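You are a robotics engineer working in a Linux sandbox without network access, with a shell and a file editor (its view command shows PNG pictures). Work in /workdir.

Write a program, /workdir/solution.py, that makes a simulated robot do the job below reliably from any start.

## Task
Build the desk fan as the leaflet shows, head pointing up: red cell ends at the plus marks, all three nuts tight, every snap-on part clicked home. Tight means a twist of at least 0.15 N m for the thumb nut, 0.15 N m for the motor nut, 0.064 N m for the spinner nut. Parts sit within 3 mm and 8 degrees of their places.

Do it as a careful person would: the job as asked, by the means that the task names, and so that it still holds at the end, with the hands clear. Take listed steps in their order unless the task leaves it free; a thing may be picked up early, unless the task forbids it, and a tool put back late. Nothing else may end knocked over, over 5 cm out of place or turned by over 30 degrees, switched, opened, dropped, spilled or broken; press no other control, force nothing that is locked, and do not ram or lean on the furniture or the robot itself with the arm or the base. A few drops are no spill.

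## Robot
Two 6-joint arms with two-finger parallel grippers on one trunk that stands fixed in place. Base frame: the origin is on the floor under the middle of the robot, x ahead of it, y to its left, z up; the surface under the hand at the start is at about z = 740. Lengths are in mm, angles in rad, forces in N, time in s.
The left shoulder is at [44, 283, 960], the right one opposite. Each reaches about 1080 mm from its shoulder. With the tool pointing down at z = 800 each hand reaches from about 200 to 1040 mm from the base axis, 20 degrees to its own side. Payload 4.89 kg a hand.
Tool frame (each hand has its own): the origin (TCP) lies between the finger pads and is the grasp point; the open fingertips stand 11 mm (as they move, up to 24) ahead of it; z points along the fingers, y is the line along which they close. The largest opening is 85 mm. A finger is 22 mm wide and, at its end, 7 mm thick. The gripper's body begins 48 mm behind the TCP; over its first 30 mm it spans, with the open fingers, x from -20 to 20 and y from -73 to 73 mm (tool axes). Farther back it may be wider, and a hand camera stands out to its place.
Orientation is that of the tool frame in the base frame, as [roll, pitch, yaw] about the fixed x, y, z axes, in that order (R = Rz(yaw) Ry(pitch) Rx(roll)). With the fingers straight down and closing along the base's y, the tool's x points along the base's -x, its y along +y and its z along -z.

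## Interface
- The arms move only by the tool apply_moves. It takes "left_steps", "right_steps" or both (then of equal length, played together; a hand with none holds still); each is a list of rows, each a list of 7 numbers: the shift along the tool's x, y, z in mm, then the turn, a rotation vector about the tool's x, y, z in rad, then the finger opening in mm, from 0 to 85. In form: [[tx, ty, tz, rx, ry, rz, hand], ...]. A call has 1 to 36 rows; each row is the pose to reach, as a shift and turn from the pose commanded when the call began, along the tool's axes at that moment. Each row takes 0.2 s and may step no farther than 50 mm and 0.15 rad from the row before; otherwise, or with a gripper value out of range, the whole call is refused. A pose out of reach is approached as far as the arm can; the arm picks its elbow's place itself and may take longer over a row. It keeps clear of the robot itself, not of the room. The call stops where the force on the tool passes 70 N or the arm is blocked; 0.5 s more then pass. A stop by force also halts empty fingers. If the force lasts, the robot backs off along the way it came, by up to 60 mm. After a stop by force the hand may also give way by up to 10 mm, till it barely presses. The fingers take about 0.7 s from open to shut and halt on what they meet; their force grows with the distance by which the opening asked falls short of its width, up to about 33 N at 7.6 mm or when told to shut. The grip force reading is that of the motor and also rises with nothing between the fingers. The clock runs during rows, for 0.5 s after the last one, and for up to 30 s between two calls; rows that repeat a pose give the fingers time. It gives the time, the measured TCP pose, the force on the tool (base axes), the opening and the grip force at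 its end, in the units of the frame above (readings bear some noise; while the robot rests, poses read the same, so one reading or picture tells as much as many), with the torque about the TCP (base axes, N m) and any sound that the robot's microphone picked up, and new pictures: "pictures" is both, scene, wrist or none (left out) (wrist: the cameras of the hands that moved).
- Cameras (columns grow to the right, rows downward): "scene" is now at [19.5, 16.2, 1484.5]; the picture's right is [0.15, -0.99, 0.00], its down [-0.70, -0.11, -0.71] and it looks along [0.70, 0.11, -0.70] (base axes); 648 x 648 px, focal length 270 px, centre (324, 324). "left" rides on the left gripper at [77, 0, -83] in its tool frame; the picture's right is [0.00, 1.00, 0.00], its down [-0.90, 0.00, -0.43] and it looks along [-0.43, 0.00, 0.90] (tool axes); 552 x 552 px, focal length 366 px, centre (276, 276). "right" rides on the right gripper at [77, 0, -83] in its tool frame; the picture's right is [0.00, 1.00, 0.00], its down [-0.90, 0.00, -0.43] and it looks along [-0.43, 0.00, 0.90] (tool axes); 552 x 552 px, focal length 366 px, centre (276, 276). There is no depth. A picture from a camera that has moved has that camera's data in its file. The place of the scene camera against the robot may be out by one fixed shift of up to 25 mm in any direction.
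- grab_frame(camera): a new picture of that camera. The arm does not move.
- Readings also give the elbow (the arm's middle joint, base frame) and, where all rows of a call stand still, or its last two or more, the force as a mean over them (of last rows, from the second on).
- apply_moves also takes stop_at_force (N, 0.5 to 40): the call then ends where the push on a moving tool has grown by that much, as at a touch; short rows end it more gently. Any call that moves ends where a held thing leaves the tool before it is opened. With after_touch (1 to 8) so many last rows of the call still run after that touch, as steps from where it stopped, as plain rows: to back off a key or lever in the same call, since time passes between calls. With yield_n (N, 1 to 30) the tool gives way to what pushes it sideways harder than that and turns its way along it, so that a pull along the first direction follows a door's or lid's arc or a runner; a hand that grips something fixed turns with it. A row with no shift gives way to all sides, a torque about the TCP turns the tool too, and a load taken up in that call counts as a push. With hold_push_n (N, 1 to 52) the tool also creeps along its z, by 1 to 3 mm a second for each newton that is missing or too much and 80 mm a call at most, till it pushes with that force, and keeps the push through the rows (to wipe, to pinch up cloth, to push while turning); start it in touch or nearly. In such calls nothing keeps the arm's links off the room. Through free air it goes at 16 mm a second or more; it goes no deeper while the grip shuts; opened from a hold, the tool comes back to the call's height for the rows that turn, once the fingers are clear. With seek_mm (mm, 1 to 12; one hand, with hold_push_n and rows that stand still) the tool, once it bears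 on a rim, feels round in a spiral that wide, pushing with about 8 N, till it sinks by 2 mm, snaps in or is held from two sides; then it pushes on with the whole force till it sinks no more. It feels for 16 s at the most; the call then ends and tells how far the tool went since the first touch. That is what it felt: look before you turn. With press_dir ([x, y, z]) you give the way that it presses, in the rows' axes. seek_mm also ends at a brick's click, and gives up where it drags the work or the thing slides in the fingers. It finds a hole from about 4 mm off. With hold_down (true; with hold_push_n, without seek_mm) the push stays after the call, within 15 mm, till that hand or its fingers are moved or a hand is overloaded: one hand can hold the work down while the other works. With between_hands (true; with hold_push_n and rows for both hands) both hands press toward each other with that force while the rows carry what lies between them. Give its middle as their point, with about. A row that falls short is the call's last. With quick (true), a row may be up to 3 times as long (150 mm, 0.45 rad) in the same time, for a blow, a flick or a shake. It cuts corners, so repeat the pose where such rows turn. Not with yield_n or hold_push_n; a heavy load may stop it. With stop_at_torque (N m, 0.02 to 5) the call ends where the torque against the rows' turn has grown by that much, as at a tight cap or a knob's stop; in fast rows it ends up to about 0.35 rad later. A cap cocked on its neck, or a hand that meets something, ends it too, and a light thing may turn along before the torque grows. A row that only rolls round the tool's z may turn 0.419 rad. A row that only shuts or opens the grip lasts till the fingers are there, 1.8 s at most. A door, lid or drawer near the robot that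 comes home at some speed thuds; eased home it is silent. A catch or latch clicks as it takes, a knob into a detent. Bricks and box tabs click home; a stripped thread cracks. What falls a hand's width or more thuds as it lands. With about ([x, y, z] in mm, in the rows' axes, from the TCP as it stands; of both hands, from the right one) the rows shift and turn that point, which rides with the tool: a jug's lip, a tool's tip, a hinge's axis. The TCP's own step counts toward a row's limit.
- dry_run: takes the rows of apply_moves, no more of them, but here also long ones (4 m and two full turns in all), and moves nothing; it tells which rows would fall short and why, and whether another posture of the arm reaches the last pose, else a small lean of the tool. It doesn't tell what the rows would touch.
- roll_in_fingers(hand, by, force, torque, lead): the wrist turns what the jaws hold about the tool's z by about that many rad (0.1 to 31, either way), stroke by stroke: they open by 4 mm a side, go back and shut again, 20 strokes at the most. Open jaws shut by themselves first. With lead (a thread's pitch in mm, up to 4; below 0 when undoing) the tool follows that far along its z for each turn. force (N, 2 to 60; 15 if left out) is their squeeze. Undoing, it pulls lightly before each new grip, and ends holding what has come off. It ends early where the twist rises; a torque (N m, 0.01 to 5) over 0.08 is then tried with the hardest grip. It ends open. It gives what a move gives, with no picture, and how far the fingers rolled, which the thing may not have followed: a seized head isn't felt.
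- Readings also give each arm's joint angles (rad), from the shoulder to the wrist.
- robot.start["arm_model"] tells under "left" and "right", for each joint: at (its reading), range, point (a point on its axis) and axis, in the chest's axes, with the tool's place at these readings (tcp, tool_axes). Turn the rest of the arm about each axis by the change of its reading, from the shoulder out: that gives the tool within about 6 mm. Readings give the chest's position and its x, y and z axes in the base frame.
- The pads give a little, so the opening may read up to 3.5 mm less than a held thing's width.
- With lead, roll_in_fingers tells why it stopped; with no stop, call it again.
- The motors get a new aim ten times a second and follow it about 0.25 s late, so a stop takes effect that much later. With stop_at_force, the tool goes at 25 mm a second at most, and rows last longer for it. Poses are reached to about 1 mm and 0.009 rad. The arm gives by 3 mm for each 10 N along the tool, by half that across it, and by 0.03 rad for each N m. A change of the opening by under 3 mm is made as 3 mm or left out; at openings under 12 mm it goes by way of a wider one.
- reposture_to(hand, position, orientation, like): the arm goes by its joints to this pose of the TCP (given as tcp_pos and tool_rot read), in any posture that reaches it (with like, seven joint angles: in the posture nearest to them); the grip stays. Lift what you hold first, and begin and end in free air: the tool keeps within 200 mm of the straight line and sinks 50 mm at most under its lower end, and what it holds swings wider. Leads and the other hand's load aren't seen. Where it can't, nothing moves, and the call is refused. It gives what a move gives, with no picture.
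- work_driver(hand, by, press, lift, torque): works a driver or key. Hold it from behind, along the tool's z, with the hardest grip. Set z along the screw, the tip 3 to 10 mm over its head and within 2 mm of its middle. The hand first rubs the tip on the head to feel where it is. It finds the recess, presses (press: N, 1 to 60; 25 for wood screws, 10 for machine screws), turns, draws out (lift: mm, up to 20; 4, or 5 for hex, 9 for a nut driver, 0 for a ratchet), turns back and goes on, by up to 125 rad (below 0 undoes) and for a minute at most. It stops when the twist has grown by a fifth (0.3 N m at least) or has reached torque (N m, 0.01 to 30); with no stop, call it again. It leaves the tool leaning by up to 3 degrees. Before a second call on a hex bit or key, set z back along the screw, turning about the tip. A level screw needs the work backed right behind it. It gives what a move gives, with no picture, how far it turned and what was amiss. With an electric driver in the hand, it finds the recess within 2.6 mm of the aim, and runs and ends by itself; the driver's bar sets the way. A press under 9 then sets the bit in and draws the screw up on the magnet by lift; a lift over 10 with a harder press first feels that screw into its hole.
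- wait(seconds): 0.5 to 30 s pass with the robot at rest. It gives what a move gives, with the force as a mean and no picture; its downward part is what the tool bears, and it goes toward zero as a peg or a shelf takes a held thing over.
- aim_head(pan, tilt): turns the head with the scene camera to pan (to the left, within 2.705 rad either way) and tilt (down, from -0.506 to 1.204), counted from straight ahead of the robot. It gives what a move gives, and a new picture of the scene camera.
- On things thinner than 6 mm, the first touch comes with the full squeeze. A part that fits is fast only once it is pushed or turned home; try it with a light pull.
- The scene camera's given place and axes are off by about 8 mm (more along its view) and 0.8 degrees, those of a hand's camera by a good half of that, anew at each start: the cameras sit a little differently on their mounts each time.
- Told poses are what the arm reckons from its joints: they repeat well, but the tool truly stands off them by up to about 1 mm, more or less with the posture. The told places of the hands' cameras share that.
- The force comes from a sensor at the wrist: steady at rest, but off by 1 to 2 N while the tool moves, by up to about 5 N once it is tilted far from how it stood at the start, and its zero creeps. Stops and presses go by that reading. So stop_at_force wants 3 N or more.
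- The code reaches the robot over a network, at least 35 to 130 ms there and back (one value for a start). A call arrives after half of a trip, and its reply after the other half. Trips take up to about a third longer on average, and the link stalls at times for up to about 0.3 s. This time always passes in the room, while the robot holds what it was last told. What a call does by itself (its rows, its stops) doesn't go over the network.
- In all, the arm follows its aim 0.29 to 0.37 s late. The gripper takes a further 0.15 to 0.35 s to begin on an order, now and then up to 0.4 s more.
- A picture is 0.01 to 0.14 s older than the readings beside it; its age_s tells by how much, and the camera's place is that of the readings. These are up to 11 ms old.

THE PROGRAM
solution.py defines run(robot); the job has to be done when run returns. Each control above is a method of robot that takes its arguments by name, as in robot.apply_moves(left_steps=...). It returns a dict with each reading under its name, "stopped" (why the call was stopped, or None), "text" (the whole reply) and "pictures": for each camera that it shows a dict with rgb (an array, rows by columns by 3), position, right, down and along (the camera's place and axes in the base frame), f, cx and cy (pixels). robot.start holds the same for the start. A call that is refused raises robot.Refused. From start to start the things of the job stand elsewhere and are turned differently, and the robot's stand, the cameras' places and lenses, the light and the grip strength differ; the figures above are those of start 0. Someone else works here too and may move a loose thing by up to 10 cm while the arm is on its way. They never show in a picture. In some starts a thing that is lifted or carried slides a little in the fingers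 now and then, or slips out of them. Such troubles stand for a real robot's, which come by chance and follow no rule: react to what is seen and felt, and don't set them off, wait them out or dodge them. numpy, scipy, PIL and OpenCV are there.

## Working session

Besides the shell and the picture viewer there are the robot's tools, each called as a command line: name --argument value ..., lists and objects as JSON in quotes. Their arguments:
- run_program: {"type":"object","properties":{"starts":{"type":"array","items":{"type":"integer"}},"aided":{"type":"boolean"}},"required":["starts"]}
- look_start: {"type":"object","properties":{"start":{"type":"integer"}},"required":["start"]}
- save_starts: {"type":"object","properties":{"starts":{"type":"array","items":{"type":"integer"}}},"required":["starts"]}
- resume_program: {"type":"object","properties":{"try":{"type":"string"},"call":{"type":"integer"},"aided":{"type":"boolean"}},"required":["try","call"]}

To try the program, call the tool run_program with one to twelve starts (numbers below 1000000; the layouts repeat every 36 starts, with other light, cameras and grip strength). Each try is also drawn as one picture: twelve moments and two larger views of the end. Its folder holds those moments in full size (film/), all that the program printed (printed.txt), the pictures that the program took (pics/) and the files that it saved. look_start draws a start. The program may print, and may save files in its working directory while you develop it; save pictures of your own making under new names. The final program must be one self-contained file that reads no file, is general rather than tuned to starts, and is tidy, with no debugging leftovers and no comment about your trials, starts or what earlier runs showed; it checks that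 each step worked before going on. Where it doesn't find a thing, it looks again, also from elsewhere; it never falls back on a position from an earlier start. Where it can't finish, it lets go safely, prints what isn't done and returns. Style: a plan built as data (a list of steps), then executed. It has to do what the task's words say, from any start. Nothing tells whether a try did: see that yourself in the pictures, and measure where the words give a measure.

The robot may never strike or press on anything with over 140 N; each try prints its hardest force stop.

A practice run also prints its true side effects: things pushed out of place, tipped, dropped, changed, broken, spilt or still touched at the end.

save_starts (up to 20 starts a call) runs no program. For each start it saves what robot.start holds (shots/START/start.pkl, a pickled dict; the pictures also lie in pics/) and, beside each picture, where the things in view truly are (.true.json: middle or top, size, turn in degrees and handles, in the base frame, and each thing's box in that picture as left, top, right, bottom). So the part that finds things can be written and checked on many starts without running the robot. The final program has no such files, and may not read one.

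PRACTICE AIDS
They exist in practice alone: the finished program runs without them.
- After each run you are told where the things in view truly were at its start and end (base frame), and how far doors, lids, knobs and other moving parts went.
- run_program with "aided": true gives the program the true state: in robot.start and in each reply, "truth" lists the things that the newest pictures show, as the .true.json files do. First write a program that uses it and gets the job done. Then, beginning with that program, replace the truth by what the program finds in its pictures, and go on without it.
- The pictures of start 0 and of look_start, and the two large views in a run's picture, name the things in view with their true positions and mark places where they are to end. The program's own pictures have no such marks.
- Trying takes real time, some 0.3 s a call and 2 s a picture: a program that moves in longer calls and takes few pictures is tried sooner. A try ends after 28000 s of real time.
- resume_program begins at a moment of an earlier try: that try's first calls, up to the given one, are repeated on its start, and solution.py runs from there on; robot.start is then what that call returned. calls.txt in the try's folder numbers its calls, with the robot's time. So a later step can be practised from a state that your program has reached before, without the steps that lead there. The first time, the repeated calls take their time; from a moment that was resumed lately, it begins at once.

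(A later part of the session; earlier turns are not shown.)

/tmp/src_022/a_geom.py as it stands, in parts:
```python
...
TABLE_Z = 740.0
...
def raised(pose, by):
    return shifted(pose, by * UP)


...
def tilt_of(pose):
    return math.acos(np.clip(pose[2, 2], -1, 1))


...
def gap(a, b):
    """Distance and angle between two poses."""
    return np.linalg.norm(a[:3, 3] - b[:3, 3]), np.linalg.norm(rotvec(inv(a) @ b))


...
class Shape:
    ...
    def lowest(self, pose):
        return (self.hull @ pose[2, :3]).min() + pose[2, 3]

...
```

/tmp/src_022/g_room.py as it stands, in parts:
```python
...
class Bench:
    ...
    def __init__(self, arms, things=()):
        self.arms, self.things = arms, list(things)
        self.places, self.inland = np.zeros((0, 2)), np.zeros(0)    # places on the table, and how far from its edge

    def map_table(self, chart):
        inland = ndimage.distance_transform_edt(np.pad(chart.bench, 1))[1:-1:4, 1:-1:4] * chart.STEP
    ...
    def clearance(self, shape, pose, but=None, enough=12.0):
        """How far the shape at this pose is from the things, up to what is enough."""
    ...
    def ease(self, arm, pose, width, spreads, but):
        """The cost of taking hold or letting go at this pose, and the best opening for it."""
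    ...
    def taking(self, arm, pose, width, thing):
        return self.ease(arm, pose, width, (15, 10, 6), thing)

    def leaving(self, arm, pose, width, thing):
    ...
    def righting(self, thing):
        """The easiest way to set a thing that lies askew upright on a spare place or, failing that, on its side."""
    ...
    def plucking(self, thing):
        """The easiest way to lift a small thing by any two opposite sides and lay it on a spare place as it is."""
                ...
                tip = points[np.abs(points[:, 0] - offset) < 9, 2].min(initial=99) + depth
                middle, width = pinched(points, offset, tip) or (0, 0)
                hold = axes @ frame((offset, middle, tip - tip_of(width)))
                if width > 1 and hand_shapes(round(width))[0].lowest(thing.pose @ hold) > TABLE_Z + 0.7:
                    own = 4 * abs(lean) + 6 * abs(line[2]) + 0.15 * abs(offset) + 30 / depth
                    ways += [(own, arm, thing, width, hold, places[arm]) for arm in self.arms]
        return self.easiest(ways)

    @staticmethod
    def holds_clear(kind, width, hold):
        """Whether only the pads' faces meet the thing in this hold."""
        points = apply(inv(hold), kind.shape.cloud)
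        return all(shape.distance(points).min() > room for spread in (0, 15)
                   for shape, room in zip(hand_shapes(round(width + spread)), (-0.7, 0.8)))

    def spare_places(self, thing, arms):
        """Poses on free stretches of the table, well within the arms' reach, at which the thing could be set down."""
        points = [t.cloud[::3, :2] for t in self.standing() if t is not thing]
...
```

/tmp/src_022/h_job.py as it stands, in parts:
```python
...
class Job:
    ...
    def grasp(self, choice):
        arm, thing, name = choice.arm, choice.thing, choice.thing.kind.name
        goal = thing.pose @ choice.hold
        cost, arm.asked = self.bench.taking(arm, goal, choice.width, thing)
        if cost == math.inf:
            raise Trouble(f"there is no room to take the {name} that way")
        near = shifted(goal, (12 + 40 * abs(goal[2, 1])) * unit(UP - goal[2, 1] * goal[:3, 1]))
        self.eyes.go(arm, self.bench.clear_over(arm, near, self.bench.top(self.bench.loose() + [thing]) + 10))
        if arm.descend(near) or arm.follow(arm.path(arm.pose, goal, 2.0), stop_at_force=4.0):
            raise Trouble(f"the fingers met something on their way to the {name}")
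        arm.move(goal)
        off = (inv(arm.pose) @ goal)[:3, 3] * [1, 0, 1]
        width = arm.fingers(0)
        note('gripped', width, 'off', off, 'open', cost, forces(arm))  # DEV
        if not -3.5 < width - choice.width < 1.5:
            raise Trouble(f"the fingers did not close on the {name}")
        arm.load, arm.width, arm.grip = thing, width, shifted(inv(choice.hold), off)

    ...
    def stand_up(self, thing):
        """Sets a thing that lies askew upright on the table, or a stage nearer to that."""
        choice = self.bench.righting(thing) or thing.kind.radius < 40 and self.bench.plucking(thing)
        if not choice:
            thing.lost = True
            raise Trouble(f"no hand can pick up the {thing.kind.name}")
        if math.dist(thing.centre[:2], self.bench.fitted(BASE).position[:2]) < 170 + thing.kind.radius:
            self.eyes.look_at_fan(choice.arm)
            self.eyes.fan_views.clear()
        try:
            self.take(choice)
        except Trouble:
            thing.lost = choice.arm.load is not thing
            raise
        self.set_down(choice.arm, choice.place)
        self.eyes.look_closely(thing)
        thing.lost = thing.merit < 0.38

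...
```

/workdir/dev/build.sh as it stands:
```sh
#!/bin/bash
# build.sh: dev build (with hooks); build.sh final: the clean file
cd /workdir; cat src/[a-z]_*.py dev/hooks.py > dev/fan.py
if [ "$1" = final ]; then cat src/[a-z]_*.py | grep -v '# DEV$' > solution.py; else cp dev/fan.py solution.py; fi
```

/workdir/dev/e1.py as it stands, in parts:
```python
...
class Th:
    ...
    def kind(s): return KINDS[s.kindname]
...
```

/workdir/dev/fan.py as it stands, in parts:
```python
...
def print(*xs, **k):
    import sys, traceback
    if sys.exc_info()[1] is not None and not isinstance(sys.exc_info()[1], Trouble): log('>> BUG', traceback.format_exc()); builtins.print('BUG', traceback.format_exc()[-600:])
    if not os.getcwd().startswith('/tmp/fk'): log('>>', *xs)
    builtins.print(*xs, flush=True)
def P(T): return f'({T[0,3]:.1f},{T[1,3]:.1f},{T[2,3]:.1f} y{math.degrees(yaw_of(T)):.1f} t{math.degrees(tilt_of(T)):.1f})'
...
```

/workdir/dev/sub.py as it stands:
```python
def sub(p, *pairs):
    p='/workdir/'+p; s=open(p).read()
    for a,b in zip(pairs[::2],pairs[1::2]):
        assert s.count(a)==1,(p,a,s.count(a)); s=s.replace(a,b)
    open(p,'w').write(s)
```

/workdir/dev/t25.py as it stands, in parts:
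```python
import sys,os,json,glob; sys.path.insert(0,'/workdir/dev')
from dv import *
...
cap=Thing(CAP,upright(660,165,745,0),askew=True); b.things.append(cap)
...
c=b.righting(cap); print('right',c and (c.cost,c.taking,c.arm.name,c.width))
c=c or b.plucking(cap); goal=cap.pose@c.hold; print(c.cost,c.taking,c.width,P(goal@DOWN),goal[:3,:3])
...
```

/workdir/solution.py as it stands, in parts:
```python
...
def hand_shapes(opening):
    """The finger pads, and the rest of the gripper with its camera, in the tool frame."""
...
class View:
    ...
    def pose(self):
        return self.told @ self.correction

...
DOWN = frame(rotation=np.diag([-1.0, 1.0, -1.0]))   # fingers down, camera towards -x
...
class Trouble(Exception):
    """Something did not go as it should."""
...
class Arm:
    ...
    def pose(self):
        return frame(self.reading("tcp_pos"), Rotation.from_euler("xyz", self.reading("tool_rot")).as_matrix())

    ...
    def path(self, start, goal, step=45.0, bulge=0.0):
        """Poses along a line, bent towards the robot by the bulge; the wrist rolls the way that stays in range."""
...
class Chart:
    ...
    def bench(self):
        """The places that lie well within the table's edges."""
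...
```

```bash
cd /workdir; grep -n "def gap" -A6 src/a_geom.py; python3 - <<'EOF'
import sys; sys.path.insert(0,'/workdir/dev')
from sub import sub
sub('src/g_room.py',
"""        self.places, self.inland = np.zeros((0, 2)), np.zeros(0)    # places on the table, and how far from its edge
""",
"""        self.places, self.inland = np.zeros((0, 2)), np.zeros(0)    # places on the table, and how far from its edge
        self.barred = []                                            # poses that the fingers could not get to
""",
"""        return self.ease(arm, pose, width, (15, 10, 6), thing)
""",
"""        cost, opening = self.ease(arm, pose, width, (15, 10, 6), thing)
        return cost + 8 * sum(np.dot(gap(pose, barred), (0.1, 4)) < 1.5 for barred in self.barred), opening
""")
sub('src/h_job.py',
"""stop_at_force=4.0):
            raise Trouble(f"the fingers met""",
"""stop_at_force=4.0):
            self.bench.barred.append(goal)
            raise Trouble(f"the fingers met""")
EOF
dev/build.sh >/dev/null; cp /tmp/final_023.py solution.py; cat >> dev/t25.py <<'EOF'
import time
def show(tag,c):
    if not c: print(tag,None); return
    goal=cap.pose@c.hold; w=b.taking(c.arm,goal,c.width,cap)[1]; sh=hand_shapes(round(w))[0]
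    print(tag,f'cost {c.cost:.1f} {c.arm.name} w{c.width:.1f}/{w:.1f}',P(goal@DOWN),'table %.1f'%(sh.lowest(goal)-TABLE_Z),'way',[round(float(b.clearance(sh,raised(goal,up),cap)),1) for up in (0,4,8,12)],'then tilt %.0f'%math.degrees(tilt_of(c.place)))
show('pluck',b.plucking(cap))
for k in range(6):
    t=time.time(); c=b.righting(cap); show(f'right {time.time()-t:.1f}s',c); b.barred.append(cap.pose@c.hold)
EOF
cd dev; python3 t25.py 2>&1 | tail -7
```

```text
95:def gap(a, b):
96-    """Distance and angle between two poses."""
97-    return np.linalg.norm(a[:3, 3] - b[:3, 3]), np.linalg.norm(rotvec(inv(a) @ b))
98-
99-
100-# --------------------------------------------------------------------------- shapes
101-
pluck cost 7.7 left w15.5/30.5 (690.2,196.8,766.4) yaw 54.1 tilt 29.8 table 1.9 way [8.0, 8.4, 9.0, 8.0] then tilt 178
right 0.4s cost 27.3 left w15.5/30.5 (688.6,194.3,763.4) yaw 52.7 tilt 54.3 table 2.3 way [1.9, 2.7, 1.5, 1.9] then tilt 90
right 0.4s cost 32.1 left w15.5/30.5 (686.8,191.9,765.5) yaw -126.6 tilt 45.3 table 2.7 way [0.2, 1.1, 0.0, 0.2] then tilt 90
right 1.2s cost 35.3 left w15.5/30.5 (688.6,194.3,763.4) yaw 52.7 tilt 54.3 table 2.3 way [1.9, 2.7, 1.5, 1.9] then tilt 90
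right 1.5s cost 40.1 left w15.5/30.5 (686.8,191.9,765.5) yaw -126.6 tilt 45.3 table 2.7 way [0.2, 1.1, 0.0, 0.2] then tilt 90
right 1.4s cost 43.3 left w15.5/30.5 (688.6,194.3,763.4) yaw 52.7 tilt 54.3 table 2.3 way [1.9, 2.7, 1.5, 1.9] then tilt 90
right 1.5s cost 48.1 left w15.5/30.5 (686.8,191.9,765.5) yaw -126.6 tilt 45.3 table 2.7 way [0.2, 1.1, 0.0, 0.2] then tilt 90
```

```bash
cd /workdir; cp /tmp/src_022/g_room.py /tmp/src_022/h_job.py src/; python3 - <<'EOF'
import sys; sys.path.insert(0,'/workdir/dev')
from sub import sub
sub('src/g_room.py',
"""        self.places, self.inland = np.zeros((0, 2)), np.zeros(0)    # places on the table, and how far from its edge
""",
"""        self.places, self.inland = np.zeros((0, 2)), np.zeros(0)    # places on the table, and how far from its edge
        self.misses = []                                            # the tool's poses at which a grasp has failed
""",
"""        return self.ease(arm, pose, width, (15, 10, 6), thing)
""",
"""        cost, opening = self.ease(arm, pose, width, (15, 10, 6), thing)
        return cost + 8 * sum(np.dot(gap(pose, miss), (0.1, 4)) < 1.5 for miss in self.misses), opening
""",
"""    @staticmethod
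    def holds_clear(""",
"""    def rescue(self, thing):
        \"\"\"A way to right the thing or to pluck it from where it lies; after each miss there, the other comes first.\"\"\"
        ways = [self.righting, self.plucking] if thing.kind.radius < 40 else [self.righting]
        if sum(math.dist(miss[:3, 3], thing.centre) < thing.kind.radius + 30 for miss in self.misses) % 2:
            ways.reverse()
        return next(filter(None, (way(thing) for way in ways)), None)

    @staticmethod
    def holds_clear(""")
sub('src/h_job.py',
"""stop_at_force=4.0):
            raise Trouble(f"the fingers met""",
"""stop_at_force=4.0):
            self.bench.misses.append(goal)
            raise Trouble(f"the fingers met""",
"""        if not -3.5 < width - choice.width < 1.5:
""",
"""        if not -3.5 < width - choice.width < 1.5:
            self.bench.misses.append(goal)
""",
"""        choice = self.bench.righting(thing) or thing.kind.radius < 40 and self.bench.plucking(thing)
""",
"""        choice = self.bench.rescue(thing)
""")
sub('dev/t25.py', "c=b.righting(cap); show(f'right {time.time()-t:.1f}s',c); b.barred.append", "c=b.rescue(cap); show(f'rescue {time.time()-t:.1f}s',c); b.misses.append")
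EOF
dev/build.sh >/dev/null; cp /tmp/final_023.py solution.py; cd dev; python3 t25.py 2>&1 | tail -6; (timeout 500 python3 fake.py 0 2>&1 | tail -4 | cut -c1-200); cd ..; diff -r /tmp/src_022 src | grep -c '^[<>]'
```

```text
rescue 0.4s cost 27.3 left w15.5/30.5 (688.6,194.3,763.4) yaw 52.7 tilt 54.3 table 2.3 way [1.9, 2.7, 1.5, 1.9] then tilt 90
rescue 1.2s cost 7.7 left w15.5/30.5 (690.2,196.8,766.4) yaw 54.1 tilt 29.8 table 1.9 way [8.0, 8.4, 9.0, 8.0] then tilt 178
rescue 0.5s cost 32.1 left w15.5/30.5 (686.8,191.9,765.5) yaw -126.6 tilt 45.3 table 2.7 way [0.2, 1.1, 0.0, 0.2] then tilt 90
rescue 1.7s cost 8.0 left w15.5/30.5 (690.2,196.8,766.4) yaw -125.9 tilt 29.8 table 1.9 way [8.0, 8.4, 9.0, 8.0] then tilt 178
rescue 1.3s cost 35.3 left w15.5/30.5 (688.6,194.3,763.4) yaw 52.7 tilt 54.3 table 2.3 way [1.9, 2.7, 1.5, 1.9] then tilt 90
rescue 4.3s cost 9.6 left w15.5/30.5 (696.4,205.7,766.6) yaw -125.5 tilt 20.1 table 1.9 way [12.0, 12.0, 12.0, 12.0] then tilt 178
  [779] ! heard: snap
== pivot caps still home @788 t=1334 cpu=45 mem=137 15:41
The fan is built.
t 1338 calls 789 pics 199 cpu 45
15
```

```bash
cd /workdir; dev/build.sh final; python3 dev/unused.py; awk 'length>120' solution.py | wc -l; diff /tmp/final_023.py solution.py; cp solution.py /tmp/final_024.py; cp -r src /tmp/src_024; ls runs | sed 's/.*_start//' | sort -n | uniq | tr '\n' ' '
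```

```text
unused def run
2589 lines
0
1642a1643
>         self.misses = []                                            # the tool's poses at which a grasp has failed
1746c1747,1748
<         return self.ease(arm, pose, width, (15, 10, 6), thing)
---
>         cost, opening = self.ease(arm, pose, width, (15, 10, 6), thing)
>         return cost + 8 * sum(np.dot(gap(pose, miss), (0.1, 4)) < 1.5 for miss in self.misses), opening
1824a1827,1833
>     def rescue(self, thing):
>         """A way to right the thing or to pluck it from where it lies; after each miss there, the other comes first."""
>         ways = [self.righting, self.plucking] if thing.kind.radius < 40 else [self.righting]
>         if sum(math.dist(miss[:3, 3], thing.centre) < thing.kind.radius + 30 for miss in self.misses) % 2:
>             ways.reverse()
>         return next(filter(None, (way(thing) for way in ways)), None)
> 
2185a2195
>             self.bench.misses.append(goal)
2190a2201
>             self.bench.misses.append(goal)
2482c2493
<         choice = self.bench.righting(thing) or thing.kind.radius < 40 and self.bench.plucking(thing)
---
>         choice = self.bench.rescue(thing)
0 1 2 3 4 5 6 7 8 9 10 11 12 13 14 15 16 17 18 19 20 21 22 23 24 25 26 27 28 29 30 31 36 37 38 39 40 41 42 43 44 45 46 47 48 49 50 51 52 53 54 55 84 85 86 91 108 109 110 111 112 113 114 115 116 117 118 119 120 121 122 123 124 125 126 127 144 145 146 147 
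```

run_program --starts '[32,33,34,35,205,208,209,301,415,526,637,748]'

```text
start 32: the program ran to its end; ended at 2212 s after 1023 calls; force stops 0; side effects: none; picture: runs/024_start32/film.png
truly, at the start (base frame, mm): round fan base middle [784.0, 73.0, 772.0], turned -84.0 degrees; steel ballast middle [620.0, 99.0, 750.0], turned -111.0 degrees; long cell middle [705.0, 588.0, 749.0], turned -115.0 degrees; long cell middle [798.0, 447.0, 749.0], turned 129.0 degrees; fan yoke middle [862.0, 268.0, 781.0], turned -84.0 degrees; motor guard middle [742.0, -120.0, 769.0], turned -85.0 degrees; large motor middle [685.0, -274.0, 774.0], turned -116.0 degrees; large rotor middle [969.0, 520.0, 751.0], turned 52.0 degrees; domed guard middle [868.0, -346.0, 759.0], turned 173.0 degrees; speed board middle [990.0, 366.0, 755.0], turned -93.0 degrees; base deck middle [700.0, 279.0, 750.0], turned 98.0 degrees; speed knob middle [924.0, 116.0, 747.0], turned -171.0 degrees; thumb nut middle [636.0, 45.0, 748.0], turned -172.0 degrees; pivot cap middle [945.0, 174.0, 748.0], turned -137.0 degrees; pivot cap middle [996.0, 233.0, 748.0], turned -177.0 degrees; motor nut middle [895.0, -163.0, 749.0], turned -56.0 degrees
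truly, at the end (base frame, mm): round fan base middle [789.0, 72.0, 772.0], turned -86.0 degrees; fan yoke middle [789.0, 72.0, 823.0], turned -88.0 degrees; motor guard middle [790.0, 72.0, 845.0], turned -88.0 degrees; large rotor middle [789.0, 75.0, 864.0], turned 20.0 degrees; domed guard middle [790.0, 72.0, 889.0], turned -88.0 degrees; base deck middle [789.0, 72.0, 776.0], turned -87.0 degrees; speed knob middle [746.0, 69.0, 781.0], turned -87.0 degrees; pivot cap middle [792.0, -14.0, 864.0], turned 92.0 degrees; pivot cap middle [786.0, 158.0, 864.0], turned 92.0 degrees; motor nut middle [790.0, 72.0, 843.0], turned -83.0 degrees; guard rivet middle [707.0, 69.0, 878.0], turned -72.0 degrees; guard rivet middle [873.0, 75.0, 878.0], turned -100.0 degrees; hub plug middle [790.0, 72.0, 907.0], turned -44.0 degrees; cell holder middle [692.0, 430.0, 750.0], turned -87.0 degrees
ballast: the fingers did not close on the ballast.
The push pin has shifted in the fingers.
ballast: the ballast is no longer as it was.
The cell has shifted in the fingers.
The pivot cap has shifted in the fingers.
The pivot cap has shifted in the fingers.
domed guard: the domed guard slipped out of the fingers.
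The fan is built.

start 33: the program ran to its end; ended at 2403 s after 1105 calls; force stops 0; side effects: none; picture: runs/024_start33/film.png
truly, at the start (base frame, mm): round fan base middle [706.0, 21.0, 772.0], turned -90.0 degrees; steel ballast middle [862.0, 81.0, 750.0], turned -46.0 degrees; long cell middle [668.0, 433.0, 757.0], turned -3.0 degrees; long cell middle [522.0, 417.0, 749.0], turned -81.0 degrees; fan yoke middle [747.0, 225.0, 781.0], turned -93.0 degrees; motor guard middle [622.0, -170.0, 769.0], turned -86.0 degrees; large motor middle [760.0, -247.0, 774.0], turned 170.0 degrees; large rotor middle [917.0, 453.0, 751.0], turned 78.0 degrees; domed guard middle [759.0, -396.0, 759.0], turned 167.0 degrees; speed board middle [926.0, 270.0, 755.0], turned -132.0 degrees; base deck middle [624.0, 215.0, 750.0], turned -176.0 degrees; speed knob middle [837.0, 236.0, 747.0], turned -167.0 degrees; thumb nut middle [553.0, -27.0, 748.0], turned -1.0 degrees; pivot cap middle [826.0, -188.0, 748.0], turned 114.0 degrees; pivot cap middle [846.0, -34.0, 748.0], turned -59.0 degrees; motor nut middle [792.0, -116.0, 749.0], turned 154.0 degrees
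truly, at the end (base frame, mm): round fan base middle [618.0, 56.0, 772.0], turned -83.0 degrees; fan yoke middle [618.0, 56.0, 823.0], turned -84.0 degrees; motor guard middle [618.0, 57.0, 845.0], turned -84.0 degrees; large rotor middle [617.0, 59.0, 864.0], turned 25.0 degrees; domed guard middle [618.0, 57.0, 889.0], turned -84.0 degrees; base deck middle [618.0, 56.0, 776.0], turned -83.0 degrees; speed knob middle [575.0, 51.0, 781.0], turned -83.0 degrees; pivot cap middle [609.0, 142.0, 864.0], turned -84.0 degrees; pivot cap middle [628.0, -29.0, 864.0], turned 97.0 degrees; motor nut middle [618.0, 57.0, 843.0], turned 132.0 degrees; guard rivet middle [535.0, 48.0, 878.0], turned -39.0 degrees; guard rivet middle [700.0, 66.0, 878.0], turned 159.0 degrees; hub plug middle [618.0, 57.0, 907.0], turned 175.0 degrees; cell holder middle [667.0, 399.0, 750.0], turned -93.0 degrees
left camera trued up: the views of the base do not agree.
second cell: the cell slipped out of the fingers.
second cell: the cell slipped out of the fingers.
The pivot cap has shifted in the fingers.
The pivot cap has shifted in the fingers.
spinner nut: the spinner nut slipped out of the fingers.
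domed guard: the domed guard slipped out of the fingers.
The fan is built.

start 34: the program ran to its end; ended at 2378 s after 1154 calls; force stops 0; side effects: none; picture: runs/024_start34/film.png
truly, at the start (base frame, mm): round fan base middle [723.0, 75.0, 772.0], turned -7.0 degrees; steel ballast middle [606.0, 144.0, 750.0], turned -141.0 degrees; long cell middle [649.0, 460.0, 757.0], turned 0.0 degrees; long cell middle [563.0, 466.0, 749.0], turned -52.0 degrees; fan yoke middle [798.0, 297.0, 781.0], turned -88.0 degrees; motor guard middle [664.0, -133.0, 769.0], turned -77.0 degrees; large motor middle [941.0, -106.0, 774.0], turned 133.0 degrees; large rotor middle [832.0, 535.0, 751.0], turned 37.0 degrees; domed guard middle [733.0, -340.0, 759.0], turned -93.0 degrees; speed board middle [924.0, 253.0, 755.0], turned 104.0 degrees; base deck middle [649.0, 269.0, 750.0], turned -78.0 degrees; speed knob middle [884.0, 319.0, 747.0], turned -112.0 degrees; thumb nut middle [574.0, 57.0, 748.0], turned 109.0 degrees; pivot cap middle [887.0, 175.0, 748.0], turned -7.0 degrees; pivot cap middle [927.0, 386.0, 748.0], turned 96.0 degrees; motor nut middle [851.0, -83.0, 749.0], turned -78.0 degrees
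truly, at the end (base frame, mm): round fan base middle [725.0, 73.0, 772.0], turned -4.0 degrees; fan yoke middle [726.0, 73.0, 823.0], turned -4.0 degrees; motor guard middle [726.0, 73.0, 845.0], turned -4.0 degrees; large rotor middle [725.0, 76.0, 864.0], turned 32.0 degrees; domed guard middle [726.0, 74.0, 889.0], turned -4.0 degrees; base deck middle [725.0, 73.0, 776.0], turned -4.0 degrees; speed knob middle [722.0, 30.0, 781.0], turned -4.0 degrees; pivot cap middle [640.0, 79.0, 864.0], turned -4.0 degrees; cell holder middle [648.0, 426.0, 750.0], turned -90.0 degrees
The yoke has shifted in the fingers.
hub plug: the hub plug is no longer as it was.
Trouble: the hub plug is no longer as it was.
hub plug: the hub plug is no longer as it was.
Trouble: the hub plug is no longer as it was.
hub plug: the hub plug is no longer as it was.
Trouble: the hub plug is no longer as it was.
hub plug: the hub plug is no longer as it was.
Trouble: the hub plug is no longer as it was.
hub plug: the hub plug is no longer as it was.
Trouble: the hub plug is no longer as it was.
hub plug: the hub plug is no longer as it was.
Trouble: the hub plug is no longer as it was.
hub plug: the hub plug is no longer as it was.
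Not done: hub plug, pivot caps still home.

start 35: the program ran to its end; ended at 2217 s after 1062 calls; force stops 0; side effects: none; picture: runs/024_start35/film.png
truly, at the start (base frame, mm): round fan base middle [636.0, 20.0, 772.0], turned -91.0 degrees; steel ballast middle [816.0, -98.0, 750.0], turned -5.0 degrees; long cell middle [473.0, 383.0, 749.0], turned 103.0 degrees; long cell middle [519.0, 516.0, 749.0], turned 157.0 degrees; fan yoke middle [715.0, 227.0, 781.0], turned -91.0 degrees; motor guard middle [578.0, -168.0, 769.0], turned -86.0 degrees; large motor middle [522.0, -338.0, 774.0], turned 176.0 degrees; large rotor middle [805.0, 430.0, 751.0], turned -43.0 degrees; domed guard middle [822.0, -421.0, 759.0], turned -68.0 degrees; speed board middle [777.0, 243.0, 755.0], turned -98.0 degrees; base deck middle [560.0, 207.0, 750.0], turned 31.0 degrees; speed knob middle [826.0, 55.0, 747.0], turned -84.0 degrees; thumb nut middle [492.0, 23.0, 748.0], turned -144.0 degrees; pivot cap middle [745.0, 78.0, 748.0], turned -2.0 degrees; pivot cap middle [716.0, -230.0, 748.0], turned 103.0 degrees; motor nut middle [792.0, -176.0, 749.0], turned 86.0 degrees
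truly, at the end (base frame, mm): round fan base middle [638.0, 20.0, 772.0], turned -92.0 degrees; fan yoke middle [638.0, 20.0, 823.0], turned -93.0 degrees; motor guard middle [638.0, 19.0, 845.0], turned -93.0 degrees; large rotor middle [641.0, 19.0, 864.0], turned -94.0 degrees; domed guard middle [638.0, 19.0, 889.0], turned -93.0 degrees; base deck middle [638.0, 20.0, 776.0], turned -92.0 degrees; speed knob middle [595.0, 21.0, 781.0], turned -92.0 degrees; pivot cap middle [634.0, -66.0, 864.0], turned -93.0 degrees; pivot cap middle [643.0, 106.0, 864.0], turned -93.0 degrees; motor nut middle [638.0, 19.0, 843.0], turned 98.0 degrees; guard rivet middle [721.0, 15.0, 878.0], turned -74.0 degrees; guard rivet middle [555.0, 24.0, 878.0], turned -126.0 degrees; hub plug middle [638.0, 19.0, 907.0], turned -151.0 degrees; cell holder middle [542.0, 380.0, 750.0], turned -87.0 degrees
first cell: the cell slipped out of the fingers.
The motor does not go in yet.
The motor has shifted in the fingers.
second push pin: the fingers did not close on the push pin.
second push pin: the push pin is no longer as it was.
second push pin: no push pin is seen standing ready.
Trouble: the fingers met something on their way to the push pin.
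The fan is built.

start 205: the program ran to its end; ended at 2156 s after 1020 calls; force stops 0; side effects: none; picture: runs/024_start205/film.png
truly, at the start (base frame, mm): round fan base middle [669.0, 69.0, 772.0], turned -87.0 degrees; steel ballast middle [475.0, 118.0, 750.0], turned -62.0 degrees; long cell middle [467.0, 446.0, 749.0], turned 142.0 degrees; long cell middle [629.0, 577.0, 749.0], turned 144.0 degrees; fan yoke middle [697.0, 275.0, 781.0], turned -93.0 degrees; motor guard middle [572.0, -120.0, 769.0], turned -86.0 degrees; large motor middle [725.0, -128.0, 774.0], turned 114.0 degrees; large rotor middle [791.0, 542.0, 751.0], turned -2.0 degrees; domed guard middle [832.0, -313.0, 759.0], turned 68.0 degrees; speed board middle [774.0, 273.0, 755.0], turned -72.0 degrees; base deck middle [543.0, 251.0, 750.0], turned -9.0 degrees; speed knob middle [823.0, 148.0, 747.0], turned -142.0 degrees; thumb nut middle [555.0, 132.0, 748.0], turned -23.0 degrees; pivot cap middle [624.0, 407.0, 748.0], turned -104.0 degrees; pivot cap middle [753.0, 208.0, 748.0], turned -172.0 degrees; motor nut middle [728.0, -66.0, 749.0], turned -101.0 degrees
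truly, at the end (base frame, mm): round fan base middle [670.0, 69.0, 772.0], turned -93.0 degrees; fan yoke middle [670.0, 70.0, 823.0], turned 86.0 degrees; motor guard middle [670.0, 70.0, 845.0], turned -94.0 degrees; large rotor middle [672.0, 72.0, 864.0], turned -57.0 degrees; domed guard middle [670.0, 71.0, 889.0], turned 86.0 degrees; base deck middle [670.0, 69.0, 776.0], turned -92.0 degrees; speed knob middle [627.0, 71.0, 781.0], turned -93.0 degrees; pivot cap middle [675.0, 156.0, 864.0], turned 86.0 degrees; pivot cap middle [664.0, -16.0, 864.0], turned 86.0 degrees; motor nut middle [670.0, 70.0, 843.0], turned -148.0 degrees; guard rivet middle [753.0, 65.0, 878.0], turned -146.0 degrees; guard rivet middle [587.0, 76.0, 878.0], turned -83.0 degrees; hub plug middle [670.0, 71.0, 907.0], turned 14.0 degrees; cell holder middle [542.0, 430.0, 750.0], turned -87.0 degrees
deck: the deck slipped out of the fingers.
The deck has shifted in the fingers.
deck: the fan is not to be seen.
deck: the fan is not to be seen.
deck: the fan is not to be seen.
deck: the fan is not to be seen.
second pivot cap: the pivot cap slipped out of the fingers.
The fan is built.

start 208: the program ran to its end; ended at 2291 s after 1055 calls; force stops 0; side effects: none; picture: runs/024_start208/film.png
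truly, at the start (base frame, mm): round fan base middle [698.0, -9.0, 772.0], turned -93.0 degrees; steel ballast middle [577.0, 24.0, 750.0], turned 116.0 degrees; long cell middle [612.0, 374.0, 757.0], turned 15.0 degrees; long cell middle [628.0, 457.0, 749.0], turned 163.0 degrees; fan yoke middle [789.0, 217.0, 781.0], turned -91.0 degrees; motor guard middle [678.0, -195.0, 769.0], turned -89.0 degrees; large motor middle [587.0, -361.0, 774.0], turned -132.0 degrees; large rotor middle [816.0, 412.0, 751.0], turned 112.0 degrees; domed guard middle [827.0, -415.0, 759.0], turned -73.0 degrees; speed board middle [912.0, 50.0, 755.0], turned -147.0 degrees; base deck middle [629.0, 169.0, 750.0], turned 3.0 degrees; speed knob middle [939.0, 103.0, 747.0], turned -8.0 degrees; thumb nut middle [584.0, -57.0, 748.0], turned 152.0 degrees; pivot cap middle [847.0, 153.0, 748.0], turned -4.0 degrees; pivot cap middle [851.0, -95.0, 748.0], turned -93.0 degrees; motor nut middle [832.0, -167.0, 749.0], turned -177.0 degrees
truly, at the end (base frame, mm): round fan base middle [699.0, -4.0, 772.0], turned -94.0 degrees; fan yoke middle [699.0, -4.0, 823.0], turned -96.0 degrees; motor guard middle [700.0, -3.0, 845.0], turned -96.0 degrees; large rotor middle [698.0, -1.0, 864.0], turned 49.0 degrees; domed guard middle [700.0, -4.0, 889.0], turned -96.0 degrees; base deck middle [699.0, -4.0, 776.0], turned -95.0 degrees; speed knob middle [656.0, -1.0, 781.0], turned -94.0 degrees; pivot cap middle [708.0, 82.0, 864.0], turned -95.0 degrees; pivot cap middle [690.0, -89.0, 864.0], turned -96.0 degrees; motor nut middle [700.0, -3.0, 843.0], turned -167.0 degrees; guard rivet middle [617.0, 5.0, 878.0], turned -85.0 degrees; guard rivet middle [782.0, -12.0,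 878.0], turned -33.0 degrees; hub plug middle [700.0, -4.0, 907.0], turned -98.0 degrees; cell holder middle [621.0, 341.0, 750.0], turned -75.0 degrees
yoke: the yoke slipped out of the fingers.
motor guard: the motor guard is no longer as it was.
motor: the motor slipped out of the fingers.
The motor has shifted in the fingers.
rotor: the rotor slipped out of the fingers.
The fan is built.

start 209: the program ran to its end; ended at 3147 s after 1429 calls; force stops 0; side effects: none; picture: runs/024_start209/film.png
truly, at the start (base frame, mm): round fan base middle [720.0, 173.0, 772.0], turned -87.0 degrees; steel ballast middle [686.0, 396.0, 750.0], turned 101.0 degrees; long cell middle [600.0, 653.0, 749.0], turned 162.0 degrees; long cell middle [693.0, 530.0, 749.0], turned -34.0 degrees; fan yoke middle [751.0, 361.0, 781.0], turned -84.0 degrees; motor guard middle [602.0, -22.0, 769.0], turned -85.0 degrees; large motor middle [594.0, 198.0, 774.0], turned 59.0 degrees; large rotor middle [818.0, 625.0, 751.0], turned -177.0 degrees; domed guard middle [729.0, -271.0, 759.0], turned -11.0 degrees; speed board middle [936.0, 472.0, 755.0], turned 129.0 degrees; base deck middle [543.0, 366.0, 750.0], turned -63.0 degrees; speed knob middle [848.0, 405.0, 747.0], turned 153.0 degrees; thumb nut middle [593.0, 144.0, 748.0], turned 99.0 degrees; pivot cap middle [815.0, 336.0, 748.0], turned 44.0 degrees; pivot cap middle [882.0, 161.0, 748.0], turned 134.0 degrees; motor nut middle [854.0, 64.0, 749.0], turned 152.0 degrees
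truly, at the end (base frame, mm): round fan base middle [728.0, 176.0, 772.0], turned -89.0 degrees; fan yoke middle [728.0, 176.0, 823.0], turned 90.0 degrees; motor guard middle [728.0, 176.0, 845.0], turned -90.0 degrees; large rotor middle [726.0, 174.0, 864.0], turned 125.0 degrees; domed guard middle [729.0, 176.0, 889.0], turned 81.0 degrees; base deck middle [728.0, 176.0, 776.0], turned -89.0 degrees; speed knob middle [685.0, 175.0, 781.0], turned -88.0 degrees; pivot cap middle [728.0, 262.0, 864.0], turned 89.0 degrees; pivot cap middle [728.0, 90.0, 864.0], turned 90.0 degrees; motor nut middle [728.0, 176.0, 843.0], turned 124.0 degrees; guard rivet middle [810.0, 164.0, 878.0], turned 34.0 degrees; guard rivet middle [647.0, 188.0, 878.0], turned -155.0 degrees; hub plug middle [762.0, -26.0, 748.0], turned -66.0 degrees; cell holder middle [592.0, 530.0, 750.0], turned -87.0 degrees
speed board: the speed board slipped out of the fingers.
The speed board has shifted in the fingers.
deck: the deck slipped out of the fingers.
rotor: the rotor slipped out of the fingers.
rotor: the rotor slipped out of the fingers.
first push pin: the push pin does not sit on its seat.
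The push pin does not go in yet.
The push pin does not go in yet.
second push pin: the push pin does not go in.
The push pin does not go in yet.
The push pin does not go in yet.
second push pin: the push pin does not go in.
The push pin does not go in yet.
The push pin does not go in yet.
second push pin: the push pin does not go in.
The push pin does not go in yet.
The push pin does not go in yet.
second push pin: the push pin does not go in.
The push pin does not go in yet.
The push pin does not go in yet.
second push pin: the push pin does not go in.
The push pin has shifted in the fingers.
push pins pushed home: a push pin does not click home.
push pins pushed home: a push pin does not click home.
push pins pushed home: a push pin does not click home.
push pins pushed home: a push pin does not click home.
push pins pushed home: a push pin does not click home.
push pins pushed home: a push pin does not click home.
push pins pushed home: a push pin does not click home.
Not done: push pins pushed home, hub plug, pivot caps still home.

start 301: the program ran to its end; ended at 1952 s after 907 calls; force stops 0; side effects: none; picture: runs/024_start301/film.png
truly, at the start (base frame, mm): round fan base middle [765.0, 30.0, 772.0], turned -103.0 degrees; steel ballast middle [851.0, 254.0, 750.0], turned 98.0 degrees; long cell middle [713.0, 524.0, 749.0], turned -56.0 degrees; long cell middle [754.0, 440.0, 749.0], turned 28.0 degrees; fan yoke middle [785.0, 224.0, 781.0], turned -94.0 degrees; motor guard middle [683.0, -175.0, 769.0], turned -86.0 degrees; large motor middle [824.0, -118.0, 774.0], turned 78.0 degrees; large rotor middle [943.0, 449.0, 751.0], turned -43.0 degrees; domed guard middle [945.0, -400.0, 759.0], turned -38.0 degrees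; speed board middle [919.0, 216.0, 755.0], turned 16.0 degrees; base deck middle [637.0, 214.0, 750.0], turned -80.0 degrees; speed knob middle [863.0, 154.0, 747.0], turned -143.0 degrees; thumb nut middle [594.0, 4.0, 748.0], turned 39.0 degrees; pivot cap middle [926.0, 132.0, 748.0], turned -70.0 degrees; pivot cap middle [948.0, 6.0, 748.0], turned -178.0 degrees; motor nut middle [845.0, -214.0, 749.0], turned -163.0 degrees
truly, at the end (base frame, mm): round fan base middle [767.0, 30.0, 772.0], turned -105.0 degrees; fan yoke middle [767.0, 31.0, 823.0], turned -106.0 degrees; motor guard middle [767.0, 31.0, 845.0], turned -106.0 degrees; large rotor middle [770.0, 33.0, 864.0], turned -70.0 degrees; domed guard middle [767.0, 32.0, 889.0], turned 74.0 degrees; base deck middle [767.0, 30.0, 776.0], turned -105.0 degrees; speed knob middle [726.0, 41.0, 781.0], turned -105.0 degrees; pivot cap middle [743.0, -52.0, 864.0], turned 74.0 degrees; pivot cap middle [791.0, 113.0, 864.0], turned -106.0 degrees; motor nut middle [767.0, 31.0, 843.0], turned -148.0 degrees; guard rivet middle [847.0, 8.0, 878.0], turned -104.0 degrees; guard rivet middle [687.0, 54.0, 878.0], turned 178.0 degrees; hub plug middle [767.0, 32.0, 907.0], turned 86.0 degrees; cell holder middle [642.0, 380.0, 750.0], turned -87.0 degrees
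first cell: the fingers did not close on the cell.
first cell: the cell is no longer as it was.
The rotor has shifted in the fingers.
The hub plug has shifted in the fingers.
The fan is built.

start 415: the program ran to its end; ended at 1982 s after 902 calls; force stops 0; side effects: none; picture: runs/024_start415/film.png
truly, at the start (base frame, mm): round fan base middle [822.0, -12.0, 772.0], turned -89.0 degrees; steel ballast middle [619.0, 16.0, 750.0], turned 23.0 degrees; long cell middle [717.0, 394.0, 757.0], turned 4.0 degrees; long cell middle [630.0, 360.0, 749.0], turned -122.0 degrees; fan yoke middle [883.0, 195.0, 781.0], turned -87.0 degrees; motor guard middle [686.0, -229.0, 769.0], turned 0.0 degrees; large motor middle [839.0, -168.0, 774.0], turned 155.0 degrees; large rotor middle [956.0, 413.0, 751.0], turned 4.0 degrees; domed guard middle [974.0, -388.0, 759.0], turned -47.0 degrees; speed board middle [1000.0, 296.0, 755.0], turned 137.0 degrees; base deck middle [751.0, 190.0, 750.0], turned -71.0 degrees; speed knob middle [951.0, 42.0, 747.0], turned -171.0 degrees; thumb nut middle [694.0, 38.0, 748.0], turned -92.0 degrees; pivot cap middle [852.0, -223.0, 748.0], turned 55.0 degrees; pivot cap middle [1009.0, 185.0, 748.0], turned -77.0 degrees; motor nut middle [970.0, -196.0, 749.0], turned 121.0 degrees
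truly, at the end (base frame, mm): round fan base middle [824.0, -13.0, 772.0], turned -90.0 degrees; fan yoke middle [824.0, -12.0, 823.0], turned -91.0 degrees; motor guard middle [824.0, -11.0, 845.0], turned 89.0 degrees; large rotor middle [825.0, -8.0, 864.0], turned -19.0 degrees; domed guard middle [824.0, -12.0, 889.0], turned -91.0 degrees; base deck middle [824.0, -13.0, 776.0], turned -90.0 degrees; speed knob middle [781.0, -13.0, 781.0], turned -90.0 degrees; pivot cap middle [822.0, -98.0, 864.0], turned 89.0 degrees; pivot cap middle [825.0, 74.0, 864.0], turned -91.0 degrees; motor nut middle [824.0, -11.0, 843.0], turned 76.0 degrees; guard rivet middle [741.0, -10.0, 878.0], turned 94.0 degrees; guard rivet middle [907.0, -13.0, 878.0], turned 117.0 degrees; hub plug middle [824.0, -12.0, 907.0], turned -111.0 degrees
The speed board has shifted in the fingers.
The fan is built.

start 526: the program ran to its end; ended at 1816 s after 873 calls; force stops 0; side effects: none; picture: runs/024_start526/film.png
truly, at the start (base frame, mm): round fan base middle [743.0, 79.0, 772.0], turned -97.0 degrees; steel ballast middle [903.0, 154.0, 750.0], turned 124.0 degrees; long cell middle [751.0, 447.0, 749.0], turned -85.0 degrees; long cell middle [631.0, 429.0, 757.0], turned 7.0 degrees; fan yoke middle [818.0, 273.0, 781.0], turned -84.0 degrees; motor guard middle [646.0, -117.0, 769.0], turned -86.0 degrees; large motor middle [930.0, -145.0, 774.0], turned -103.0 degrees; large rotor middle [921.0, 496.0, 751.0], turned -97.0 degrees; domed guard middle [918.0, -329.0, 759.0], turned 129.0 degrees; speed board middle [898.0, 262.0, 755.0], turned -105.0 degrees; base deck middle [685.0, 277.0, 750.0], turned -99.0 degrees; speed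 knob middle [940.0, 57.0, 747.0], turned 65.0 degrees; thumb nut middle [582.0, 81.0, 748.0], turned -100.0 degrees; pivot cap middle [621.0, 166.0, 748.0], turned 100.0 degrees; pivot cap middle [803.0, 453.0, 748.0], turned -110.0 degrees; motor nut middle [909.0, -62.0, 749.0], turned 71.0 degrees
truly, at the end (base frame, mm): round fan base middle [746.0, 76.0, 772.0], turned -95.0 degrees; fan yoke middle [746.0, 77.0, 823.0], turned -97.0 degrees; motor guard middle [746.0, 77.0, 845.0], turned -97.0 degrees; large rotor middle [748.0, 75.0, 864.0], turned -132.0 degrees; domed guard middle [747.0, 77.0, 889.0], turned 83.0 degrees; base deck middle [746.0, 76.0, 776.0], turned -95.0 degrees; speed knob middle [703.0, 81.0, 781.0], turned -95.0 degrees; pivot cap middle [736.0, -8.0, 864.0], turned 83.0 degrees; pivot cap middle [756.0, 162.0, 864.0], turned -97.0 degrees; motor nut middle [746.0, 77.0, 843.0], turned 48.0 degrees; guard rivet middle [664.0, 87.0, 878.0], turned 166.0 degrees; guard rivet middle [829.0, 68.0, 878.0], turned 10.0 degrees; hub plug middle [747.0, 77.0, 907.0], turned 109.0 degrees; cell holder middle [631.0, 433.0, 750.0], turned -83.0 degrees
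The fan is built.

start 637: the program ran to its end; ended at 1900 s after 905 calls; force stops 0; side effects: none; picture: runs/024_start637/film.png
truly, at the start (base frame, mm): round fan base middle [669.0, 69.0, 772.0], turned -87.0 degrees; steel ballast middle [475.0, 118.0, 750.0], turned -62.0 degrees; long cell middle [467.0, 446.0, 749.0], turned 142.0 degrees; long cell middle [629.0, 577.0, 749.0], turned 144.0 degrees; fan yoke middle [697.0, 275.0, 781.0], turned -93.0 degrees; motor guard middle [572.0, -120.0, 769.0], turned -86.0 degrees; large motor middle [725.0, -128.0, 774.0], turned 114.0 degrees; large rotor middle [791.0, 542.0, 751.0], turned -2.0 degrees; domed guard middle [832.0, -313.0, 759.0], turned 68.0 degrees; speed board middle [774.0, 273.0, 755.0], turned -72.0 degrees; base deck middle [543.0, 251.0, 750.0], turned -9.0 degrees; speed knob middle [823.0, 148.0, 747.0], turned -142.0 degrees; thumb nut middle [555.0, 132.0, 748.0], turned -23.0 degrees; pivot cap middle [624.0, 407.0, 748.0], turned -104.0 degrees; pivot cap middle [753.0, 208.0, 748.0], turned -172.0 degrees; motor nut middle [728.0, -66.0, 749.0], turned -101.0 degrees
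truly, at the end (base frame, mm): round fan base middle [673.0, 71.0, 772.0], turned -91.0 degrees; fan yoke middle [673.0, 72.0, 823.0], turned 88.0 degrees; motor guard middle [673.0, 72.0, 845.0], turned -93.0 degrees; large rotor middle [676.0, 74.0, 864.0], turned -56.0 degrees; domed guard middle [674.0, 73.0, 889.0], turned 87.0 degrees; base deck middle [673.0, 71.0, 776.0], turned -92.0 degrees; speed knob middle [630.0, 72.0, 781.0], turned -92.0 degrees; pivot cap middle [670.0, -14.0, 864.0], turned 87.0 degrees; pivot cap middle [677.0, 158.0, 864.0], turned 87.0 degrees; motor nut middle [673.0, 72.0, 843.0], turned -148.0 degrees; guard rivet middle [590.0, 76.0, 878.0], turned -145.0 degrees; guard rivet middle [756.0, 69.0, 878.0], turned -99.0 degrees; hub plug middle [674.0, 73.0, 907.0], turned 15.0 degrees; cell holder middle [542.0, 430.0, 750.0], turned -87.0 degrees
The motor guard has shifted in the fingers.
first pivot cap: the fingers did not close on the pivot cap.
first pivot cap: the pivot cap is no longer as it was.
The pivot cap has shifted in the fingers.
The fan is built.

start 748: the program ran to its end; ended at 2028 s after 940 calls; force stops 0; side effects: none; picture: runs/024_start748/film.png
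truly, at the start (base frame, mm): round fan base middle [698.0, -9.0, 772.0], turned -93.0 degrees; steel ballast middle [577.0, 24.0, 750.0], turned 116.0 degrees; long cell middle [612.0, 374.0, 757.0], turned 15.0 degrees; long cell middle [628.0, 457.0, 749.0], turned 163.0 degrees; fan yoke middle [789.0, 217.0, 781.0], turned -91.0 degrees; motor guard middle [678.0, -195.0, 769.0], turned -89.0 degrees; large motor middle [587.0, -361.0, 774.0], turned -132.0 degrees; large rotor middle [816.0, 413.0, 751.0], turned 112.0 degrees; domed guard middle [827.0, -415.0, 759.0], turned -73.0 degrees; speed board middle [912.0, 51.0, 755.0], turned -147.0 degrees; base deck middle [629.0, 169.0, 750.0], turned 3.0 degrees; speed knob middle [939.0, 103.0, 747.0], turned -8.0 degrees; thumb nut middle [584.0, -57.0, 748.0], turned 152.0 degrees; pivot cap middle [847.0, 153.0, 748.0], turned -4.0 degrees; pivot cap middle [851.0, -94.0, 748.0], turned -93.0 degrees; motor nut middle [832.0, -167.0, 749.0], turned -177.0 degrees
truly, at the end (base frame, mm): round fan base middle [700.0, -3.0, 772.0], turned -97.0 degrees; fan yoke middle [700.0, -3.0, 823.0], turned -99.0 degrees; motor guard middle [700.0, -2.0, 845.0], turned -99.0 degrees; large rotor middle [698.0, -1.0, 864.0], turned 81.0 degrees; domed guard middle [700.0, -1.0, 889.0], turned -100.0 degrees; base deck middle [700.0, -3.0, 776.0], turned -98.0 degrees; speed knob middle [657.0, 2.0, 781.0], turned -97.0 degrees; pivot cap middle [715.0, 82.0, 864.0], turned -99.0 degrees; pivot cap middle [686.0, -87.0, 864.0], turned 80.0 degrees; motor nut middle [700.0, -2.0, 843.0], turned -169.0 degrees; guard rivet middle [618.0, 12.0, 878.0], turned -89.0 degrees; guard rivet middle [782.0, -16.0,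 878.0], turned -39.0 degrees; hub plug middle [700.0, -1.0, 907.0], turned -101.0 degrees; cell holder middle [621.0, 341.0, 750.0], turned -75.0 degrees
motor guard: the motor guard is no longer as it was.
first pivot cap: the fingers did not close on the pivot cap.
second pivot cap: the pivot cap is no longer as it was.
The fan is built.
```

```bash
cd /workdir; cat > dev/sheet.py <<'EOF'
import sys,os,glob,json,cv2,numpy as np
def num(p): return int(os.path.basename(p).split('_')[0])
def pics(run,s): return sorted(glob.glob(f'/workdir/runs/{run}_start{s}/pics/*_left.png') + glob.glob(f'/workdir/runs/{run}_start{s}/pics/*_right.png'), key=num)
def sheet(run,s,a,b,name,most=40,size=210,cols=8):
    ps=[p for p in pics(run,s) if a<=num(p)<=b]; print(s,len(ps))
    ps=[ps[int(k)] for k in np.linspace(0,len(ps)-1,min(most,len(ps)))]; t=[]
    for p in ps:
        im=cv2.resize(cv2.imread(p),(size,size),interpolation=cv2.INTER_AREA); cv2.putText(im, os.path.basename(p)[:-4], (4, 14), 0, 0.5, (0, 255, 255), 1); t.append(im)
    while len(t)%cols: t.append(t[0]*0)
    cv2.imwrite(f'/workdir/view/{name}.png', np.vstack([np.hstack(t[k:k+cols]) for k in range(0,len(t),cols)]))
EOF
python3 - <<'EOF'
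import sys; sys.path.insert(0,'dev')
from sheet import *
print([num(p) for p in pics('024',34)][-130:])
print([num(p) for p in pics('024',209)][-190:-60])
sheet('024',34,925,1030,'s34',24,230,6)
EOF
```

```text
[942, 944, 946, 948, 950, 954, 956, 958, 960, 962, 964, 966, 968, 970, 973, 975, 977, 979, 981, 983, 985, 987, 990, 992, 994, 996, 998, 1000, 1002, 1004, 1008, 1010, 1012, 1014, 1016, 1018, 1020, 1022, 1024, 1027, 1029, 1031, 1033, 1035, 1037, 1039, 1041, 1044, 1046, 1048, 1050, 1052, 1054, 1056, 1058, 1062, 1064, 1066, 1068, 1070, 1072, 1074, 1076, 1078, 1081, 1083, 1085, 1087, 1089, 1091, 1093, 1095, 1097, 1100, 1102, 1104, 1106, 1108, 1110, 1112, 1116, 1118, 1120, 1122, 1124, 1126, 1128, 1130, 1132, 1135, 1137, 1139, 1141, 1143, 1145, 1147, 1149, 1151, 1153, 1155, 1158, 1160, 1162, 1164, 1166, 1170, 1172, 1174, 1176, 1178, 1180, 1182, 1184, 1186, 1189, 1191, 1193, 1195, 1197, 1199, 1201, 1203, 1205, 1207, 1209, 1211, 1213, 1215, 1217, 1220]
[504, 510, 512, 514, 516, 518, 524, 527, 529, 536, 538, 540, 567, 569, 571, 573, 575, 581, 584, 587, 593, 595, 597, 599, 601, 607, 610, 612, 659, 661, 663, 665, 667, 673, 679, 681, 683, 686, 688, 690, 693, 695, 697, 699, 701, 707, 713, 715, 717, 720, 722, 724, 727, 729, 731, 733, 735, 741, 744, 746, 753, 756, 758, 760, 762, 768, 771, 773, 848, 850, 852, 855, 857, 859, 861, 863, 869, 873, 875, 882, 884, 886, 889, 891, 893, 895, 897, 903, 906, 908, 920, 922, 924, 927, 929, 931, 933, 935, 941, 944, 946, 958, 960, 962, 964, 966, 972, 975, 977, 986, 988, 997, 999, 1005, 1007, 1009, 1011, 1013, 1019, 1022, 1024, 1033, 1035, 1044, 1046, 1052, 1054, 1056, 1058, 1060]
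34 49
```

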